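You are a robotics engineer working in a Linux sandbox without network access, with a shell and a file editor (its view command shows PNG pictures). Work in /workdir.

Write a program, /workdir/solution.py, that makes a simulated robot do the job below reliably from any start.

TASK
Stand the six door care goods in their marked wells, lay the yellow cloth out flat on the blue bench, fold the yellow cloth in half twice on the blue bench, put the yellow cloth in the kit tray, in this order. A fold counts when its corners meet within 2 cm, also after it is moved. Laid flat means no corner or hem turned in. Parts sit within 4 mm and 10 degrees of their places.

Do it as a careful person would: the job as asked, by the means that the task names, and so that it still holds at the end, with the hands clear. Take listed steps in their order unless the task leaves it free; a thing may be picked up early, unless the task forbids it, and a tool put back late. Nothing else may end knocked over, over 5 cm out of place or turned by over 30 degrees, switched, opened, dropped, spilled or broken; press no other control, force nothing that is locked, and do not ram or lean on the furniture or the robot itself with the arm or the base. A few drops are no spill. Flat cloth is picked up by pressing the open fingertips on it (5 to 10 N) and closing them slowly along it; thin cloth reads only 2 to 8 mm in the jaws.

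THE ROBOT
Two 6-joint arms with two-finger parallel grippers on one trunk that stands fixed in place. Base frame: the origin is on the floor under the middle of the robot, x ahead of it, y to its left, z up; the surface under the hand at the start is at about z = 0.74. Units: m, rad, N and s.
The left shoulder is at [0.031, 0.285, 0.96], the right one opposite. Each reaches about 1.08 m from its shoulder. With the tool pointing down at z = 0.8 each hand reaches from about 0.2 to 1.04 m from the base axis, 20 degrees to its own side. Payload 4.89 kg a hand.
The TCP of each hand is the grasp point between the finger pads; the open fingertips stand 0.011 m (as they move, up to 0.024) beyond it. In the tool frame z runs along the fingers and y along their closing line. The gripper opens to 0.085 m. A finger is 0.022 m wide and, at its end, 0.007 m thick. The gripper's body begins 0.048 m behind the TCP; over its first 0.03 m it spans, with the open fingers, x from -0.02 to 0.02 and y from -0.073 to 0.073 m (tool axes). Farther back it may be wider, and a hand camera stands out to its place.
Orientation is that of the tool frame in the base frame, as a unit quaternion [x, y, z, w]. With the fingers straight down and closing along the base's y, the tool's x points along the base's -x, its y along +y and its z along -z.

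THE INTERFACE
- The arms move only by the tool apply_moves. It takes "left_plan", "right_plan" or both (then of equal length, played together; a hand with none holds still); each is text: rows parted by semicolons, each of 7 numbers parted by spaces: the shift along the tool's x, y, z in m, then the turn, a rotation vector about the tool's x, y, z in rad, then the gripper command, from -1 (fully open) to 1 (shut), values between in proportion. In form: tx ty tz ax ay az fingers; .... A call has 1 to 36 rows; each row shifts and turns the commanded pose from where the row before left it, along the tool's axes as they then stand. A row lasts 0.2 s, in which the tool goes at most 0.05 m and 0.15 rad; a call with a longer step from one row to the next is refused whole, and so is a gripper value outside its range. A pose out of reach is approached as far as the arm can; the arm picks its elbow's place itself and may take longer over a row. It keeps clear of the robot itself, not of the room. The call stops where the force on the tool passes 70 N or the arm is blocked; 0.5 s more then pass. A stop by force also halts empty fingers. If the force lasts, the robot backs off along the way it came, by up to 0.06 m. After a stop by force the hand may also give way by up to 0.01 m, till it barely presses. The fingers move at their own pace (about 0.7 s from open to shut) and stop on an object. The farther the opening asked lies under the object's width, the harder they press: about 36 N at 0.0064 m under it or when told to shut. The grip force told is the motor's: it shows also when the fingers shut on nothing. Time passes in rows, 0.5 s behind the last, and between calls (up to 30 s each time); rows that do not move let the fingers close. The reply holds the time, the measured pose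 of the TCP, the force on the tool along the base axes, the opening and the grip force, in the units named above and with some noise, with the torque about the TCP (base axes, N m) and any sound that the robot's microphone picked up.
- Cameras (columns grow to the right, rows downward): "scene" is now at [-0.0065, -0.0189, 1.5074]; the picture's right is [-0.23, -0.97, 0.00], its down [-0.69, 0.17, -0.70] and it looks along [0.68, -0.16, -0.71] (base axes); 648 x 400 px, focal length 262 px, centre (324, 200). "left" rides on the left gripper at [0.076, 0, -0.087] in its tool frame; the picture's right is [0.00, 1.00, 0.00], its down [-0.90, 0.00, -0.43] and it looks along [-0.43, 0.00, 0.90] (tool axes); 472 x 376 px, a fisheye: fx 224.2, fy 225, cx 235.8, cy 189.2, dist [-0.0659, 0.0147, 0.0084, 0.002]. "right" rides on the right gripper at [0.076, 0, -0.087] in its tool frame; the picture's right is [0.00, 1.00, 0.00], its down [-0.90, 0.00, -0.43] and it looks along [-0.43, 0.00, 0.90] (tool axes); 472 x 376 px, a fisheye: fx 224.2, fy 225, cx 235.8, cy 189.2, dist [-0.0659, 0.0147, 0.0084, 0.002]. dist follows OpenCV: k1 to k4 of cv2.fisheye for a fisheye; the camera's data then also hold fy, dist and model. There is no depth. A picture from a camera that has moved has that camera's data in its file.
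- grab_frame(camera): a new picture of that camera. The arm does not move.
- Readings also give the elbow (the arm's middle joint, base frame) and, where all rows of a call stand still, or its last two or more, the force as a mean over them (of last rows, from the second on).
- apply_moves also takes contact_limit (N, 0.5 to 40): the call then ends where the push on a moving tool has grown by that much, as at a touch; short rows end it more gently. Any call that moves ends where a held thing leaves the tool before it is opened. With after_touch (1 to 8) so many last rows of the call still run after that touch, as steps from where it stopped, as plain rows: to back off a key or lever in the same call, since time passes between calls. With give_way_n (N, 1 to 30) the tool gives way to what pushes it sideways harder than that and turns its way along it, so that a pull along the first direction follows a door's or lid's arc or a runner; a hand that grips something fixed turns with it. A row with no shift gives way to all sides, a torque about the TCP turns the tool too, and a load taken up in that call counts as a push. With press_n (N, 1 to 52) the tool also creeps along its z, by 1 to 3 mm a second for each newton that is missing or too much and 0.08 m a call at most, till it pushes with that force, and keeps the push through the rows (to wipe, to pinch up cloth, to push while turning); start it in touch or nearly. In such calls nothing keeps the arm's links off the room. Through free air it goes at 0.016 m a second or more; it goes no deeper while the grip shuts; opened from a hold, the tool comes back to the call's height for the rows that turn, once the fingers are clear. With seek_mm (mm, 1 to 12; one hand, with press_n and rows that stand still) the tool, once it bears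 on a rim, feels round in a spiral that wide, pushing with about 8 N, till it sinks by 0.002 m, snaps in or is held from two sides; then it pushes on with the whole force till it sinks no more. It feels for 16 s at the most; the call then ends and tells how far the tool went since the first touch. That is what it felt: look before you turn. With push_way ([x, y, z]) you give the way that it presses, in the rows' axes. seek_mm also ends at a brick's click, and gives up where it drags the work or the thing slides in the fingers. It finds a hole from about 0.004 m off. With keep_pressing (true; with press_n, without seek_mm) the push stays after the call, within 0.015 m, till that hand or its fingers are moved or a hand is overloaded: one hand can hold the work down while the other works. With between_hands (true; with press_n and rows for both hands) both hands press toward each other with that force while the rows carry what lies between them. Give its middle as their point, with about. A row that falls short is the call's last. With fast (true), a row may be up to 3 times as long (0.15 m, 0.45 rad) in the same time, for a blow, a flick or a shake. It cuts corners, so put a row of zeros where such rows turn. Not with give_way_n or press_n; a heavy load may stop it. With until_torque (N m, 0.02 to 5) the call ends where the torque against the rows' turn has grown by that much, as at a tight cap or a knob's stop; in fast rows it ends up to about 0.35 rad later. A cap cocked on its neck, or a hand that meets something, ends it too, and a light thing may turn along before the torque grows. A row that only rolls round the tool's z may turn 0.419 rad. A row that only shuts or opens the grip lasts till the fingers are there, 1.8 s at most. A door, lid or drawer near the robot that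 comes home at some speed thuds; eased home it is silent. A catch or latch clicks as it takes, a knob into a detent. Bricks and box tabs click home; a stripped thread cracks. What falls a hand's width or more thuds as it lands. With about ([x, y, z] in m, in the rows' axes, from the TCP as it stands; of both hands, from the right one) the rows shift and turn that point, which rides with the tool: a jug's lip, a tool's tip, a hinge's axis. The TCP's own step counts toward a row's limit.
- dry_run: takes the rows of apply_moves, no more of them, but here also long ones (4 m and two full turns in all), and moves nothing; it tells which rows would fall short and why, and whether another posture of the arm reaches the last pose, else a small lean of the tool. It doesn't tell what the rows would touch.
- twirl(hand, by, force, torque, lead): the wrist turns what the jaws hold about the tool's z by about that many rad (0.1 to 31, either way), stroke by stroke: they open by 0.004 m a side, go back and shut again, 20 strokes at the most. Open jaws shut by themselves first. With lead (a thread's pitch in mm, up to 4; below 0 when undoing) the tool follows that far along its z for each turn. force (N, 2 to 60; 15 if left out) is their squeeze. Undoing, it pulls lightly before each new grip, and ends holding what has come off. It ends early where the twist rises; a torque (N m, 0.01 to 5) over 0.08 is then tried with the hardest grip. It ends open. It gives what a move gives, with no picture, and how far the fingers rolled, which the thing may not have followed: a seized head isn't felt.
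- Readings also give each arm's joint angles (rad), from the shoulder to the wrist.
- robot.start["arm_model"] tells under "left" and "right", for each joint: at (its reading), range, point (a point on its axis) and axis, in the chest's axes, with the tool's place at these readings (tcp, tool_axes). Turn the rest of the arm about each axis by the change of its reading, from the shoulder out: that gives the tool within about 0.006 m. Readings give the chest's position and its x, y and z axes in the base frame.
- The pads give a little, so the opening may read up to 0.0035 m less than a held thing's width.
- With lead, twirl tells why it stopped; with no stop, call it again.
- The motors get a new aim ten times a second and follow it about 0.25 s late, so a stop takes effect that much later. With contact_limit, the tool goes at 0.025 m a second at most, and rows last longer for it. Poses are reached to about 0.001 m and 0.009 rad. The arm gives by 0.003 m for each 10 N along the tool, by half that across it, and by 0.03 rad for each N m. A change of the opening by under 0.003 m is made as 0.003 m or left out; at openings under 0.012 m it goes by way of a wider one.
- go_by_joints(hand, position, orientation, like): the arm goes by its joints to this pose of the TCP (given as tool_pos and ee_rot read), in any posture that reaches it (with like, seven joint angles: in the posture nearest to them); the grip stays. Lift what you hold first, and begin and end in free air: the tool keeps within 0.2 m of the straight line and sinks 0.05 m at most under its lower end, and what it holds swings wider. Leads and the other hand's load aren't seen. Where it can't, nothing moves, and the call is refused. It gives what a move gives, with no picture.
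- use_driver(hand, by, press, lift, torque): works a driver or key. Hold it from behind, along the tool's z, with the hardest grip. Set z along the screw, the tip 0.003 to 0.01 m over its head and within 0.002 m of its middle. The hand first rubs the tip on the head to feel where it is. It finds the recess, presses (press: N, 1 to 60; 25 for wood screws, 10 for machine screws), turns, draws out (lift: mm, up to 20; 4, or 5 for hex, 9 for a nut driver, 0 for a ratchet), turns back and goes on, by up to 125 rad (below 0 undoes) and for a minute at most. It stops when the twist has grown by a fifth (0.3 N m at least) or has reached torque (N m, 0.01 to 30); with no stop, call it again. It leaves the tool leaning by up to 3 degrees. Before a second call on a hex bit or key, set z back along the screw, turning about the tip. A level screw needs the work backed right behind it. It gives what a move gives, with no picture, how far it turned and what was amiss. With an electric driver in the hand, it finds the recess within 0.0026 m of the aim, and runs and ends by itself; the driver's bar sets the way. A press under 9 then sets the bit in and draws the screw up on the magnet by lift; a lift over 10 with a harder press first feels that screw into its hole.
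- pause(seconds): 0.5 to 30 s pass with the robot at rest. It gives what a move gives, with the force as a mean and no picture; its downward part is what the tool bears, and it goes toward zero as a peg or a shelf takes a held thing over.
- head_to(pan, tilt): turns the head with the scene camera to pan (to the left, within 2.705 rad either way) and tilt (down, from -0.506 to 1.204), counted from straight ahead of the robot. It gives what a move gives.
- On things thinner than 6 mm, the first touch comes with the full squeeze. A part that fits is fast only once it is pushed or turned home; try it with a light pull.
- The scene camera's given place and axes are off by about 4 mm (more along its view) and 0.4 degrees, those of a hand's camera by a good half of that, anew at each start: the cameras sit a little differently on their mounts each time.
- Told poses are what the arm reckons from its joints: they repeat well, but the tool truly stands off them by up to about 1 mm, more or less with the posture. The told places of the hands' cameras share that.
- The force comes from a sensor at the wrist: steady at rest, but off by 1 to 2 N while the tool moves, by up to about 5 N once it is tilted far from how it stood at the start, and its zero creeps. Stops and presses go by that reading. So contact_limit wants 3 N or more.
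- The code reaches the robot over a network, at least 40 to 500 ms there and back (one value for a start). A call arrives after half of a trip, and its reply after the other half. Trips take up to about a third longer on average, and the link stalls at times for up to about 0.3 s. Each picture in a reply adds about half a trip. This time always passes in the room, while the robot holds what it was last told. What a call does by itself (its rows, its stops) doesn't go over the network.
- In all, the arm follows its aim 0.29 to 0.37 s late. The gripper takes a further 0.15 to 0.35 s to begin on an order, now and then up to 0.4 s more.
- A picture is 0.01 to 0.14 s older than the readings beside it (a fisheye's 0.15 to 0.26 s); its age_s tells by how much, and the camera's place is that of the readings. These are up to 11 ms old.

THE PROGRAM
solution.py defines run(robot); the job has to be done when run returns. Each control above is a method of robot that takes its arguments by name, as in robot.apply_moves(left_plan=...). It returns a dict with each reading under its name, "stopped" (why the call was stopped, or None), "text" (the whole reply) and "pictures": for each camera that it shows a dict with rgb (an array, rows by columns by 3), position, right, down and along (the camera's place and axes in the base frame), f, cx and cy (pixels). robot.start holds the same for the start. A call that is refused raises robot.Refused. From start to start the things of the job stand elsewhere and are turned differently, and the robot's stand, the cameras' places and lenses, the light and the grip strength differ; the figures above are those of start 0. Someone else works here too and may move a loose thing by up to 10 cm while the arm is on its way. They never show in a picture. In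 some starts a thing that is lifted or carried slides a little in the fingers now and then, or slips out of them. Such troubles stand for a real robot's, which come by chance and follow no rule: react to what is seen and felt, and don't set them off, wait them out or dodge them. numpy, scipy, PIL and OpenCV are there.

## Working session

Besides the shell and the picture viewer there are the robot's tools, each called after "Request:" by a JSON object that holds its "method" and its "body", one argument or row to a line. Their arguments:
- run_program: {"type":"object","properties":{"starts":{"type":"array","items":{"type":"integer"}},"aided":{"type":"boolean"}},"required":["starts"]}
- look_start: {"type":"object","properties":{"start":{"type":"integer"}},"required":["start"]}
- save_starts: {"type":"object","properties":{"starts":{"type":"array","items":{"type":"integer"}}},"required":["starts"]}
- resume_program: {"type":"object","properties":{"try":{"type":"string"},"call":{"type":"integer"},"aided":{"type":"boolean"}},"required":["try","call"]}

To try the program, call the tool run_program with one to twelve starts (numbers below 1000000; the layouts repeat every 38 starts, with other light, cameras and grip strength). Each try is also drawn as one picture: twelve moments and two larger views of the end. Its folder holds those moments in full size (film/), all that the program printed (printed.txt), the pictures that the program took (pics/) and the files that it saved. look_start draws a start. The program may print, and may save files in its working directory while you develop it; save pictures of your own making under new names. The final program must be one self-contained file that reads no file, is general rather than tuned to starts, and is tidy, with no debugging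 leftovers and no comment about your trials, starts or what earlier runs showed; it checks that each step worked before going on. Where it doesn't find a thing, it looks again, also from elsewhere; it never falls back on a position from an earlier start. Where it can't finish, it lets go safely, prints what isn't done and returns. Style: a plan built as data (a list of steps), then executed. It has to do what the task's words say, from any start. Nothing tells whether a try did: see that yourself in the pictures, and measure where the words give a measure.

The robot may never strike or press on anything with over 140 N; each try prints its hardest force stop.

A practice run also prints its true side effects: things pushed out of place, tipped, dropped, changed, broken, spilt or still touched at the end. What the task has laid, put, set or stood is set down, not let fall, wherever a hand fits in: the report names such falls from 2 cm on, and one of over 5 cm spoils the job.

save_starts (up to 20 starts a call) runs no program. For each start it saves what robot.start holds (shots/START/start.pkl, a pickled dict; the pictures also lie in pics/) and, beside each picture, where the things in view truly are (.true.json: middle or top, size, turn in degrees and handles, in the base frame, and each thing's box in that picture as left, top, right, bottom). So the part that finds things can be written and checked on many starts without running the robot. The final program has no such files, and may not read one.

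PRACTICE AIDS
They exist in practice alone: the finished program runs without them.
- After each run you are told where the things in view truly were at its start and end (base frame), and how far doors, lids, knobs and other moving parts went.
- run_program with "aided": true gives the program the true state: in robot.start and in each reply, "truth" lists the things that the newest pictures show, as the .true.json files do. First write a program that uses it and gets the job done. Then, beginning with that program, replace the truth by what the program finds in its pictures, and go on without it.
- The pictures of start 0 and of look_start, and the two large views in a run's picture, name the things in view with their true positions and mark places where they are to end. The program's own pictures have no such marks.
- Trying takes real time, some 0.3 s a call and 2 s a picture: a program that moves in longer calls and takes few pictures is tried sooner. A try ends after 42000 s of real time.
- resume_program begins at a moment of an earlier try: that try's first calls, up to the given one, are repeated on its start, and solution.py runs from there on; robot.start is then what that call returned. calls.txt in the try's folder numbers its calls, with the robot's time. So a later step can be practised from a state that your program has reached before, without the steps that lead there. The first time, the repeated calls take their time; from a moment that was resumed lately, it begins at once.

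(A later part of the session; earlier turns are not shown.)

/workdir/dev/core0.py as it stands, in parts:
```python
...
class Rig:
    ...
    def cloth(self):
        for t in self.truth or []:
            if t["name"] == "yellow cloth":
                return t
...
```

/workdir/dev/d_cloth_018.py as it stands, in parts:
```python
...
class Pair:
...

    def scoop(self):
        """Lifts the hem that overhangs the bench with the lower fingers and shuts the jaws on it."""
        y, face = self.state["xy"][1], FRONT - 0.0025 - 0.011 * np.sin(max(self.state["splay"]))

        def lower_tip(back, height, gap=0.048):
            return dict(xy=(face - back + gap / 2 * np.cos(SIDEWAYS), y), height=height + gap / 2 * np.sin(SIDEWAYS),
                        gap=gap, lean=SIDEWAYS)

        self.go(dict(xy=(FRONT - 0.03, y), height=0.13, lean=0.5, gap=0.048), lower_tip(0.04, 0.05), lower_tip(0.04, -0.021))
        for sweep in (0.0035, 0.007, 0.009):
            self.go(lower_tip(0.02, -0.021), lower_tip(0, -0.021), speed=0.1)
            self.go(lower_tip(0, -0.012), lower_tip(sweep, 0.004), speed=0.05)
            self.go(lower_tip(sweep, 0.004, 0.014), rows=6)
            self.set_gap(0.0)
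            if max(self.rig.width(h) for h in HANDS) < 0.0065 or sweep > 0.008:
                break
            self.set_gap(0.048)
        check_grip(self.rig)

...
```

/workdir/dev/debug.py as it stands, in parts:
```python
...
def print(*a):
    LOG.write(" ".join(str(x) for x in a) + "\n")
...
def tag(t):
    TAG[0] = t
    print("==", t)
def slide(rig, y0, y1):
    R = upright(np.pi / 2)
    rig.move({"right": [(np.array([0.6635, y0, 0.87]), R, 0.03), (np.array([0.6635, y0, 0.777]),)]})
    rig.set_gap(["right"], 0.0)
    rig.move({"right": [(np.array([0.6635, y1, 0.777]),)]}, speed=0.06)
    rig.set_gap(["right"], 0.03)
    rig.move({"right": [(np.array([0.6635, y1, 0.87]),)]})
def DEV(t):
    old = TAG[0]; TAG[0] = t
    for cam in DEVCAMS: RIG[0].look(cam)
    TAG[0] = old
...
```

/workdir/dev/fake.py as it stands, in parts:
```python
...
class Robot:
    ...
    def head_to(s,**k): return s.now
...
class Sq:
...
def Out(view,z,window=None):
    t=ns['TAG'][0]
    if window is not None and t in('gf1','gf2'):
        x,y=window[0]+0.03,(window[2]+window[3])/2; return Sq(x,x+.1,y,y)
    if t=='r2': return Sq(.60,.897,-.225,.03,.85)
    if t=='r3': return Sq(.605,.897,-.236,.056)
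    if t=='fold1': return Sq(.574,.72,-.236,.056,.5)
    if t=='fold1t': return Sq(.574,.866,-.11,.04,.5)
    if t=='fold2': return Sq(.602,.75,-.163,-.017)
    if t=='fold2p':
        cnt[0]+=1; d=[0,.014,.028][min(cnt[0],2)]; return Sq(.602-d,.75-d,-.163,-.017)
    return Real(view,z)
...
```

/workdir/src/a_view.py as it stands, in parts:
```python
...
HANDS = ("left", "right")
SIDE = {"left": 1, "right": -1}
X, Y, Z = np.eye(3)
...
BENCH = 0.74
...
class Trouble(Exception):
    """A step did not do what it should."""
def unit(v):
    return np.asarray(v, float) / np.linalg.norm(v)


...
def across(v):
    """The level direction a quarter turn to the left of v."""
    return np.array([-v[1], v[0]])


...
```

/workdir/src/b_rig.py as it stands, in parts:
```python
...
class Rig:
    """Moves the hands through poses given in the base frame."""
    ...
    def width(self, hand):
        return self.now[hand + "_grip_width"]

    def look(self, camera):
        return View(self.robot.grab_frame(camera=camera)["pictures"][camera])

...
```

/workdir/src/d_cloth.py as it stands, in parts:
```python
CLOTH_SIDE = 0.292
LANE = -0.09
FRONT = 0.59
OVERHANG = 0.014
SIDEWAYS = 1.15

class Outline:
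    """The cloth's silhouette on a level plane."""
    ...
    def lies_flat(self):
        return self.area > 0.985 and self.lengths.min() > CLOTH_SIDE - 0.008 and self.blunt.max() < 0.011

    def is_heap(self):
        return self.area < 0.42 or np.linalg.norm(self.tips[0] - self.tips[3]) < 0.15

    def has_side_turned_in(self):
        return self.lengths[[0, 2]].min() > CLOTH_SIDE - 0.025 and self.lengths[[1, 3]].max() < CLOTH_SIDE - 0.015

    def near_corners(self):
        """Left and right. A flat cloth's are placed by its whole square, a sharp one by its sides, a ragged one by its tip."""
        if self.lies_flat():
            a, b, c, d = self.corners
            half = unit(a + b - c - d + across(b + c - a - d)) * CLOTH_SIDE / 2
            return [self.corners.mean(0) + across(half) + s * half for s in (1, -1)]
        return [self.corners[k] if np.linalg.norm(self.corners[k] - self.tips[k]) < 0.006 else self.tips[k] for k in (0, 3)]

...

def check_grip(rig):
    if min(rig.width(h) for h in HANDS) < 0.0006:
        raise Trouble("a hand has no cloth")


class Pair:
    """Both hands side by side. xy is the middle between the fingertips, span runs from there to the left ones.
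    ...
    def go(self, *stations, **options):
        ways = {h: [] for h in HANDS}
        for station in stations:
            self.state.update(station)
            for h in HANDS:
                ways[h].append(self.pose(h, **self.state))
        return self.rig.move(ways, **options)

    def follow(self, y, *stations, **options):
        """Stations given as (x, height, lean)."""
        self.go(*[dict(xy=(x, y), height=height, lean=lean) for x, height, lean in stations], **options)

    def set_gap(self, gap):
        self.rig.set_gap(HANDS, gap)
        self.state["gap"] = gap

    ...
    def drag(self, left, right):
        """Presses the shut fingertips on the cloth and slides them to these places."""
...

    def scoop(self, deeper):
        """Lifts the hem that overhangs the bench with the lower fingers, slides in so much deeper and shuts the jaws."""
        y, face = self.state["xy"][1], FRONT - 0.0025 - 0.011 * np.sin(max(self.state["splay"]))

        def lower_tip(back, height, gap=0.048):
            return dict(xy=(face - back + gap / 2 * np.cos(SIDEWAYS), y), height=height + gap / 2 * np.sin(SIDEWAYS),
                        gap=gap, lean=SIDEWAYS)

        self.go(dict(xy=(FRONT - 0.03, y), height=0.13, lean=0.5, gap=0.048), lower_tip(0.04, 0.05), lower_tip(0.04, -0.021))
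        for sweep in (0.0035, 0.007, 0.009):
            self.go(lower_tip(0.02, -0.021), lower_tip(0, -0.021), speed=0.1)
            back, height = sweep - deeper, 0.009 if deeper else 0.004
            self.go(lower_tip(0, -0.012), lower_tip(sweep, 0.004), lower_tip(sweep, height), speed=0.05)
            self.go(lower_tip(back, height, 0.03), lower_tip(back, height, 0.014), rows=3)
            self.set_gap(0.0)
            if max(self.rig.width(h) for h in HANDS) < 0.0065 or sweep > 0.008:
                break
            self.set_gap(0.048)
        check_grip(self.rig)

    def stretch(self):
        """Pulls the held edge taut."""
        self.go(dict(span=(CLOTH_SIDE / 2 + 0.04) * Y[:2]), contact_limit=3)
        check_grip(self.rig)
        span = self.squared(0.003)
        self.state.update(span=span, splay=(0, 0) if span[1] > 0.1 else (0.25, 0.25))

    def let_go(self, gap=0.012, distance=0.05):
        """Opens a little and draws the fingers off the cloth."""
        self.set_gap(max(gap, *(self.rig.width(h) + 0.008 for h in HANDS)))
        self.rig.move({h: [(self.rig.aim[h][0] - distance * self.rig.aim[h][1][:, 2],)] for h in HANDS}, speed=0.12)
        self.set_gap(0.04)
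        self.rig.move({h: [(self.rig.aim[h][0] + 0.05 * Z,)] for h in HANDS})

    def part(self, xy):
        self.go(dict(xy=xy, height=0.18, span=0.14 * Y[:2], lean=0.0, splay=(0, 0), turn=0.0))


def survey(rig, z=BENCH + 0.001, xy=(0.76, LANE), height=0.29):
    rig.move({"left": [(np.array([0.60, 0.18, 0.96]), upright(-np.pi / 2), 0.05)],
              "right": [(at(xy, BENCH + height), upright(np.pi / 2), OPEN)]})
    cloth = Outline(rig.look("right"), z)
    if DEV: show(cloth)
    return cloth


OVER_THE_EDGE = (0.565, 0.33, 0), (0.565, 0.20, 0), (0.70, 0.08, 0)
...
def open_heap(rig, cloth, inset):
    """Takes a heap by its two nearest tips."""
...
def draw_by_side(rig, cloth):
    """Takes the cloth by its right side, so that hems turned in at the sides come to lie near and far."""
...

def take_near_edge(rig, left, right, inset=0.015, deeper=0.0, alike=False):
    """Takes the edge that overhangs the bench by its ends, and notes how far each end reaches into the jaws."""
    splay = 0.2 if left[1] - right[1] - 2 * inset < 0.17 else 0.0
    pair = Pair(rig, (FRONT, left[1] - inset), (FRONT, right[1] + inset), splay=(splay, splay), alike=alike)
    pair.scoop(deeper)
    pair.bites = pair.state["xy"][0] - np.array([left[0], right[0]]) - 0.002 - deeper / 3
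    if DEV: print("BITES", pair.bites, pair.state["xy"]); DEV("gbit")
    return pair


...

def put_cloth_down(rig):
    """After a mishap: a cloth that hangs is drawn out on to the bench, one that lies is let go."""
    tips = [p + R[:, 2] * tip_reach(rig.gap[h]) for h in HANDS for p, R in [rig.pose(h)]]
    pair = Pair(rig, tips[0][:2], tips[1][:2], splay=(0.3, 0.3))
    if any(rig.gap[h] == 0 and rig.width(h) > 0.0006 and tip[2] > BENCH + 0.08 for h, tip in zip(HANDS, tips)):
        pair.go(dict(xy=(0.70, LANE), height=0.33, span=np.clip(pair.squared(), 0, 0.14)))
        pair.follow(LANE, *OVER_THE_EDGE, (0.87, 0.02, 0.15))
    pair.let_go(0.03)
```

```bash
cd /workdir && cp src/d_cloth.py dev/d_cloth_019.py && python - <<'E'
s=open('src/d_cloth.py').read()
def rep(a,b):
    global s
    assert s.count(a)==1,(s.count(a),a)
    s=s.replace(a,b)
rep("OVERHANG = 0.014\n","")
rep('''    def scoop(self, deeper):
        """Lifts the hem that overhangs the bench with the lower fingers, slides in so much deeper and shuts the jaws."""''',
'''    def scoop(self):
        """Lifts the hem that overhangs the bench with the lower fingers and shuts the jaws on it."""''')
rep('''            back, height = sweep - deeper, 0.009 if deeper else 0.004
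            self.go(lower_tip(0, -0.012), lower_tip(sweep, 0.004), lower_tip(sweep, height), speed=0.05)
            self.go(lower_tip(back, height, 0.03), lower_tip(back, height, 0.014), rows=3)
''','''            self.go(lower_tip(0, -0.012), lower_tip(sweep, 0.004), speed=0.05)
            self.go(lower_tip(sweep, 0.004, 0.014), rows=6)
''')
rep("                break\n            self.set_gap(0.048)\n        check_grip(self.rig)\n","                break\n            self.set_gap(0.048)\n")
rep('''def check_grip(rig):
    if min(rig.width(h) for h in HANDS) < 0.0006:
        raise Trouble("a hand has no cloth")''','''def check_grip(rig, layers=1):
    if min(rig.width(h) for h in HANDS) < (0.0006 if layers == 1 else 0.0017):
        raise Trouble("a hand has missed the cloth or a layer of it")''')
a=s.index("def take_near_edge"); b=s.index("def put_cloth_down")
s=s[:a]+'''def take_near_edge(rig, cloth, overhang, layers=1, alike=False):
    """Drags the near edge out over the bench's front edge and takes it there by its ends."""
    left, right = cloth.near_corners()
    half, line = np.linalg.norm(left - right) / 2, unit(left - right)
    inward, splay = -across(line) * (overhang + 0.016), 0.22 * (half < 0.105)
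    pair = Pair(rig, left + inward - 0.018 * line, right + inward + 0.018 * line, splay=(splay, splay))
    y = np.clip(pair.state["xy"][1], lane(half) - 0.015, lane(half) + 0.015)
    pair.drag(*[np.array([FRONT + 0.014, y + s * (half - 0.018)]) for s in (1, -1)])
    if DEV: DEV("gdrag")
    pair.state.update(span=(half - 0.015) * Y[:2], alike=alike)
    pair.scoop()
    pair.bite = pair.state["xy"][0] - FRONT + overhang - 0.002
    if DEV: print("BITE", pair.bite, pair.state["xy"][0]); DEV("gbit")
    check_grip(rig, layers)
    return pair


def lane(half):
    """Where a cloth of this half width is worked on."""
    return LANE + max(0, CLOTH_SIDE / 2 - half) / 2


def hang(pair, y):
    pair.follow(y, (0.60, 0.09, 0.9), (0.70, 0.33, 0.0))
    check_grip(pair.rig)


def draw_out(rig, cloth):
    """Hangs the cloth by its near corners and draws it back on to the bench over the front edge."""
    pair = take_near_edge(rig, cloth, 0.013)
    hang(pair, LANE)
    if pair.state["span"][1] < CLOTH_SIDE / 2 - 0.018:
        pair.stretch()
    pair.follow(LANE, *OVER_THE_EDGE, (0.855, 0.07, 0.0), (0.875, 0.03, 0.05), speed=0.18)
    check_grip(rig)
    pair.set_gap(max(0.016, *(rig.width(h) + 0.008 for h in HANDS)))
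    pair.follow(LANE, (0.908, 0.018, 0.25), speed=0.08)
    pair.go(dict(gap=0.04, height=0.04), dict(xy=(0.86, LANE), height=0.12))


def fold_over(pair):
    """Draws the hanging cloth just on to the bench, then lays the held hem back on the other one."""
    rig, span, hem = pair.rig, pair.state["span"][1], FRONT + 0.014
    y = lane(span + 0.015)
    hang(pair, y)
    pair.follow(y, *OVER_THE_EDGE, (hem + 0.2, 0.055, 0), speed=0.18)
    pair.follow(y, (hem + CLOTH_SIDE - pair.bite - 0.015, 0.05, 0), speed=0.1)
    pair.follow(y, (hem + 0.216, 0.10, 0.2), (hem + 0.146, 0.12, 0.45), (hem + 0.05, 0.06, 1.05), speed=0.12)
    check_grip(rig)
    below = []
    for hand, corner in zip(HANDS, (0, 3)):
        due = np.array([hem, y + SIDE[hand] * (span + 0.015)])
        tip = Outline(rig.look(hand), BENCH, (hem - 0.03, hem + 0.08, due[1] - 0.05, due[1] + 0.05)).tips[corner]
        if DEV: print("BELOW", tip, "due", due)
        below.append(due + np.clip(tip - due, -0.025, 0.025))
    goal = np.mean(below, 0) + pair.bite * X[:2]
    pair.go(dict(xy=goal + [0.015, 0], height=0.032, lean=1.1, span=unit(below[0] - below[1]) * span),
            dict(xy=goal, height=0.021), speed=0.08)
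    pair.let_go()
    pair.part((0.6, LANE))


def first_fold(rig, cloth):
    fold_over(take_near_edge(rig, cloth, 0.017))


def turn_lengthwise(rig, cloth):
    """Lifts the once folded cloth by its paired corners and lays it down with a short side along the front edge."""
    pair = take_near_edge(rig, cloth, 0.02, layers=2, alike=True)
    x, y = FRONT + pair.state["span"][1] + 0.021, LANE - 0.02
    pair.follow(pair.state["xy"][1], (0.60, 0.07, 0.9), (0.68, 0.19, 0.3), speed=0.18)
    pair.go(*[dict(xy=(x, y + 0.05 * k), turn=k * np.pi / 6) for k in (1, 2, 3)])
    check_grip(rig)
    pair.go(*[dict(xy=(x, y + back), height=height, lean=lean)
              for back, height, lean in ((0.15, 0.14, 0.3), (0.11, 0.115, 0.4), (0.05, 0.065, 0.5), (0, 0.018, 0.65))], speed=0.12)
    check_grip(rig)
    pair.let_go(0.014)
    pair.go(dict(height=0.18, lean=0.3), dict(xy=(0.68, LANE), turn=0.0, lean=0.0))


def second_fold(rig, cloth):
    fold_over(take_near_edge(rig, cloth, 0.019, layers=2))


def stow(rig, cloth, bay):
    pair = take_near_edge(rig, cloth, 0.021, layers=4)
    y = pair.state["xy"][1]
    pair.go(dict(xy=(0.60, y), height=0.07, lean=0.9), dict(xy=(0.68, y), height=0.2, lean=0.6, splay=(0.38, 0.02)), speed=0.15)
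    x, y = bay
    pair.follow(y, (x + 0.02, 0.2, 0.6), (x + 0.08, 0.18, 0.6), speed=0.15)
    pair.follow(y, (x + 0.08, 0.155, 0.6), (x + 0.04, 0.115, 0.6), (x - 0.024, 0.05, 0.6), (x - 0.054, 0.022, 0.6), speed=0.13)
    check_grip(rig)
    pair.let_go(0.018, 0.06)
    pair.go(dict(xy=(0.66, -0.2), height=0.18, span=0.12 * Y[:2], lean=0.3, splay=(0.1, 0)))


'''+s[b:]
open('src/d_cloth.py','w').write(s)
s=open('dev/fake.py').read()
s=s.replace("Sq(.574,.866,-.11,.04,.5)","Sq(.596,.888,-.135,.015,.5)").replace("Sq(.574,.72,-.236,.056,.5)","Sq(.6,.746,-.236,.056,.5)").replace("Sq(.602,.75,-.163,-.017)","Sq(.602,.75,-.14,.01)")
open('dev/fake.py','w').write(s)
E
cat > dev/exp16.py <<'E'
DEVCAMS = ["scene"]
def twice(rig, name, step, *view):
    for attempt in range(2):
        tag(name); c = survey(rig, *view)
        if name == "fold1t" and c.area > 0.56: raise Trouble("fold came open")
        tag({"fold1": "gturn", "fold1t": "gf2", "fold2": "gstow"}[name])
        try:
            return step(rig, c)
        except Trouble as e:
            print("TROUBLE", e); put_cloth_down(rig)
    raise Trouble("twice")
def run(robot):
    rig = Rig(robot)
    robot.head_to(pan=-0.1, tilt=0.65)
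    try:
        slide(rig, -0.33, -0.43)
        heaps = 0
        for n in range(7):
            tag(f"r{n}" if n else "heap"); c = survey(rig)
            if c.lies_flat() or n == 6 or n == 5 and c.area > 0.95: break
            try:
                tag(f"g{n}")
                if c.is_heap():
                    heaps += 1; open_heap(rig, c, 0.014 + 0.007 * heaps)
                elif c.has_side_turned_in():
                    print("SIDE"); draw_by_side(rig, c)
                else:
                    draw_out(rig, c)
            except Trouble as e:
                print("TROUBLE", e); put_cloth_down(rig)
        if c.area < 0.9: raise Trouble("not flat")
        tag("gf1"); first_fold(rig, c)
        twice(rig, "fold1", turn_lengthwise, 0.743, (0.66, LANE))
        twice(rig, "fold1t", second_fold, 0.743, (0.66, LANE))
        slide(rig, -0.427, -0.327)
        twice(rig, "fold2", lambda rig, c: stow(rig, c, (0.762, -0.33)), 0.744, (0.61, LANE + 0.04), 0.2)
        tag("end"); survey(rig, 0.756, (0.76, -0.33), 0.2)
    except Trouble as e:
        print("FAILED", e); tag("gfail"); rig.look("scene")
    except Exception:
        print(traceback.format_exc())
E
cat src/a_view.py src/b_rig.py src/d_cloth.py dev/debug.py dev/exp16.py > solution.py && python dev/fake.py | head -20;  grep -vE "^  t=|^CLOTH|^OUTL" /tmp/fk/log.txt | cut -c1-100 | tail -22 | tr '\n' '|'
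```

```text
gturn REACHright -0.001 [0.873, 0.033, 0.953]
gturn JOINTright -0.025 3 [0.873, 0.033, 0.953]
gturn REACHright 0.004 [0.873, 0.033, 0.936]
gturn REACHleft 0.001 [0.611, -0.155, 0.817]
gturn REACHleft 0.001 [0.611, -0.155, 0.817]
gturn REACHleft -0.006 [0.611, -0.155, 0.867]
gturn JOINTleft -0.265 3 [0.611, -0.155, 0.867]
gturn JOINTleft -1.324 3 [0.68, 0.041, 0.942]
fold1t JOINTleft -1.756 3 [0.6, 0.18, 0.96]
gf2 JOINTleft -1.728 3 [0.606, 0.144, 0.947]
gf2 JOINTleft -1.65 3 [0.631, 0.002, 0.765]
gf2 JOINTleft -1.65 3 [0.631, 0.002, 0.765]
gf2 JOINTleft -1.727 3 [0.604, 0.002, 0.765]
gf2 JOINTleft -1.72 3 [0.604, 0.002, 0.789]
gf2 JOINTleft -2.188 3 [0.542, 0.004, 0.847]
gf2 JOINTleft -2.04 3 [0.547, 0.004, 0.749]
gf2 JOINTleft -2.025 3 [0.573, 0.004, 0.774]
gf2 JOINTleft -2.027 3 [0.563, 0.005, 0.76]
gf2 JOINTleft -2.027 3 [0.563, 0.005, 0.76]
gf2 JOINTleft -2.122 3 [0.582, 0.011, 0.845]
== g1|BITE 0.007859412086189222 0.5868594120861892|== r2|== g2|SIDE|== r3|== gf1|BITE 0.011859412086189224 0.5868594120861892|BELOW [0.604 0.056] due [0.604 0.056]|BELOW [ 0.604 -0.236] due [ 0.604 -0.236]|== fold1|== gturn|BITE 0.014859412086189223 0.5868594120861892|== fold1t|== gf2|BITE 0.01145888623229961 0.5844588862322996|BELOW [0.604  0.0205] due [0.604  0.0205]|BELOW [ 0.604  -0.1295] due [ 0.604  -0.1295]|== fold2|== gstow|BITE 0.013458886232299612 0.5844588862322996|== end|
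```

```bash
cd /workdir && python - <<'E'
s=open('src/d_cloth.py').read()
def rep(a,b):
    global s
    assert s.count(a)==1,(s.count(a),a)
    s=s.replace(a,b)
rep("[1] + 0.021, LANE - 0.02","[1] + 0.02, LANE - 0.016")
rep("(0.60, 0.07, 0.9), (0.68, 0.19, 0.3), speed=0.18)","(0.60, 0.07, 0.9), (0.68, 0.18, 0.45), speed=0.18)")
rep("((0.15, 0.14, 0.3), (0.11, 0.115, 0.4), (0.05, 0.065, 0.5), (0, 0.018, 0.65))","((0.15, 0.14, 0.45), (0.11, 0.115, 0.45), (0.05, 0.065, 0.5), (0, 0.018, 0.6))")
rep("pair.let_go(0.014)","pair.let_go(0.014, 0.04)")
open('src/d_cloth.py','w').write(s)
E
cat src/a_view.py src/b_rig.py src/d_cloth.py dev/debug.py dev/exp16.py > solution.py && python dev/fake.py | head -8
```

```text
(no output)
```

```bash
cd /workdir && ls && wc -l src/*.py dev/*.py solution.py
```

```text
dev
pics
runs
shots
solution.py
src
start0
summ.py
    69 src/a_view.py
   104 src/b_rig.py
   330 src/d_cloth.py
   104 dev/core0.py
    12 dev/crop.py
   261 dev/d_cloth_014.py
   343 dev/d_cloth_017.py
   325 dev/d_cloth_018.py
   352 dev/d_cloth_019.py
    57 dev/debug.py
    35 dev/exp1.py
    40 dev/exp10.py
    16 dev/exp11.py
    16 dev/exp12.py
    42 dev/exp13.py
    36 dev/exp14.py
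    40 dev/exp15.py
    41 dev/exp16.py
    52 dev/exp2.py
   101 dev/exp3.py
    32 dev/exp4.py
    41 dev/exp5.py
    29 dev/exp6.py
    21 dev/exp7.py
    24 dev/exp8.py
    12 dev/exp9.py
    56 dev/fake.py
     1 dev/keys.py
    29 dev/kin.py
    68 dev/lib1.py
    18 dev/mont.py
    16 dev/rep.py
    20 dev/strip.py
    15 dev/t_col.py
     8 dev/t_edge.py
    24 dev/t_heap.py
    10 dev/t_out.py
    21 dev/vis.py
   601 solution.py
  3422 total
```

```bash
cd /workdir && cat src/a_view.py src/b_rig.py
```

```text
"""Packs the door care kit: six goods into their wells, then the cloth, spread, folded twice and laid in the tray."""
import cv2
import numpy as np
from scipy import ndimage, optimize
from scipy.spatial.transform import Rotation as Rot

HANDS = ("left", "right")
SIDE = {"left": 1, "right": -1}
X, Y, Z = np.eye(3)
OPEN = 0.085
BENCH = 0.74
BENCH_COLOUR = np.array([115.0, 135.0, 170.0])


class Trouble(Exception):
    """A step did not do what it should."""


def unit(v):
    return np.asarray(v, float) / np.linalg.norm(v)


def at(xy, z=0.0):
    return np.array([xy[0], xy[1], z], float)


def across(v):
    """The level direction a quarter turn to the left of v."""
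    return np.array([-v[1], v[0]])


def heading(angle):
    return np.array([np.cos(angle), np.sin(angle)])


class View:
    """A picture with its camera's geometry, its colours balanced on the blue bench."""

    def __init__(self, pic):
        self.rgb = np.ascontiguousarray(pic["rgb"][..., :3]).astype(np.float32)
        self.origin = np.array(pic["position"], float)
        self.axes = np.array([pic["right"], pic["down"], pic["along"]], float)
        self.focal = np.array([pic["f"], pic.get("fy", pic["f"])], float)
        self.centre = np.array([pic["cx"], pic["cy"]], float)
        self.dist = None if pic.get("dist") is None else np.array(pic["dist"], float)
        bench = self.sample(grid(0.62, 1.06, -0.62, 0.46, BENCH, 0.005)).reshape(-1, 3)
        bench = bench[(bench[:, 2] > 1.08 * bench[:, 0]) & (bench[:, 2] > 60)]
        if len(bench) > 50:
            self.rgb *= np.float32(BENCH_COLOUR / np.median(bench, 0))

    def pixels(self, points):
        q = (np.asarray(points, float) - self.origin) @ self.axes.T
        if self.dist is None:
            return self.centre + self.focal * q[..., :2] / np.maximum(q[..., 2:], 1e-6)
        r = np.linalg.norm(q[..., :2], axis=-1, keepdims=True) + 1e-12
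        angle = np.arctan2(r, q[..., 2:])
        return self.centre + self.focal * q[..., :2] / r * angle * np.polyval([*self.dist[::-1], 1], angle ** 2)

    def sample(self, points, image=None):
        """The picture's colours at an array of points (two or more leading axes)."""
        uv = self.pixels(points).astype(np.float32)
        flat = uv.reshape(len(uv), -1, 2)
        found = cv2.remap(self.rgb if image is None else image, flat[..., 0], flat[..., 1], cv2.INTER_LINEAR)
        return found.reshape(uv.shape[:-1] + found.shape[2:])


def grid(x0, x1, y0, y1, z, step):
    gx, gy = np.meshgrid(np.arange(x0, x1, step), np.arange(y0, y1, step), indexing="ij")
    return np.stack([gx, gy, np.full_like(gx, z)], -1)


def upright(yaw=0.0):
    """Fingers straight down; at yaw 0 they close along y and the camera is on the robot's side."""
    return Rot.from_euler("z", yaw).as_matrix() @ np.diag([-1.0, 1.0, -1.0])


def attitude(R):
    """An orientation as tilt about x and y and yaw; between two of these the wrist never passes its stop."""
    axis = np.cross(-Z, R[:, 2])
    tilt = axis / np.sinc(np.arctan2(np.linalg.norm(axis), -R[2, 2]) / np.pi)
    camera = Rot.from_rotvec(-tilt).apply(R[:, 0])
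    return np.array([*tilt[:2], np.arctan2(-camera[1], -camera[0])])


def orientation(tilt_x, tilt_y, yaw):
    return Rot.from_rotvec([tilt_x, tilt_y, 0]).as_matrix() @ upright(yaw)


def tip_reach(gap):
    """How far the fingertips stand beyond the TCP at this opening."""
    return 0.011 + 0.013 * (1 - (gap / OPEN) ** 2.2)


def spare_reach(hand, p, R):
    """How much farther the arm could stretch in this pose."""
    wrist = np.asarray(p, float) - 0.242 * R[:, 2] - [0.06, 0.42 * SIDE[hand], 0.96]
    pan = np.arctan2(wrist[1], wrist[0]) + SIDE[hand] * np.arcsin(min(1.0, 0.134 / np.hypot(*wrist[:2])))
    normal = at(across(heading(pan)))
    wrist = wrist - 0.1 * unit(np.cross(R[:, 2], normal))
    return 0.8165 - np.linalg.norm(wrist - normal * (wrist @ normal))


class Rig:
    """Moves the hands through poses given in the base frame."""

    def __init__(self, robot):
        self.robot = robot
        self.now = robot.start
        self.aim = {h: self.pose(h) for h in HANDS}
        self.gap = {h: OPEN for h in HANDS}

    def pose(self, hand):
        return np.array(self.now[hand + "_tool_pos"], float), Rot.from_quat(self.now[hand + "_ee_rot"]).as_matrix()

    def width(self, hand):
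        return self.now[hand + "_grip_width"]

    def look(self, camera):
        return View(self.robot.grab_frame(camera=camera)["pictures"][camera])

    def move(self, ways, speed=0.22, rows=1, **options):
        """ways: for each hand its stations (position, orientation, opening); None keeps a value."""
        last = {h: (*self.aim[h], self.gap[h]) for h in ways}
        tracks = {h: [] for h in ways}
        for leg in zip(*ways.values()):
            goals = {h: [old if new is None else new for old, new in zip(last[h], (*station, None, None, None))]
                     for h, station in zip(ways, leg)}
            turns = {h: attitude(goals[h][1]) - attitude(last[h][1]) for h in ways}
            count = int(np.ceil(max([rows] + [(np.hypot(*turn[:2]) + abs(turn[2])) / 0.145 for turn in turns.values()]
                                    + [np.linalg.norm(goals[h][0] - last[h][0]) / (0.2 * speed) for h in ways]) - 1e-6))
            for h in ways:
                (p0, R0, g0), (p1, R1, g1) = last[h], goals[h]
                tracks[h] += [(p0 + (p1 - p0) * s, orientation(*attitude(R0) + turns[h] * s), g0 + (g1 - g0) * s)
                              for s in np.arange(1, count + 1) / count]
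                last[h] = (np.array(p1, float), R1, g1)
        total = len(next(iter(tracks.values())))
        for first in range(0, total, 35):
            part = {h: track[first:first + 35] for h, track in tracks.items()}
            if not self.play({h: track + track[-1:] * (not options) for h, track in part.items()}, options):
                return False
        return True

    def play(self, tracks, options):
        """Runs one call. False where it ended at a touch that was asked for; any other stop is trouble."""
        plans = {}
        for h, track in tracks.items():
            (p0, R0), rows = self.aim[h], []
            for p, R, gap in track:
                row = [*(R0.T @ (p - p0)), *Rot.from_matrix(R0.T @ R).as_rotvec(), np.clip(1 - 2 * gap / OPEN, -1, 1)]
                rows.append(" ".join(f"{v:.6f}" for v in row))
                p0, R0 = p, R
            plans[h + "_plan"] = ";".join(rows)
        try:
            self.now = self.robot.apply_moves(**plans, **options)
        except self.robot.Refused as refusal:
            raise Trouble(f"a move was refused: {refusal}")
        for h, track in tracks.items():
            self.aim[h], self.gap[h] = self.pose(h), track[-1][2]
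        stopped, off = self.now["stopped"], max(np.linalg.norm(self.aim[h][0] - tracks[h][-1][0]) for h in tracks)
        if stopped and "contact_limit" in options:
            return False
        if stopped or (off > 0.015 and "press_n" not in options):
            raise Trouble(stopped or "a hand fell short of its aim")
        return True

    def hold_still(self, hands, rows, gap=None, **options):
        self.move({h: [(None, None, gap)] for h in hands}, rows=rows, **options)

    def set_gap(self, hands, gap):
        try:
            self.move({h: [(None, None, gap), ()] for h in hands})
        except Trouble:
            self.move({h: [(None, None, gap), ()] for h in hands})
```

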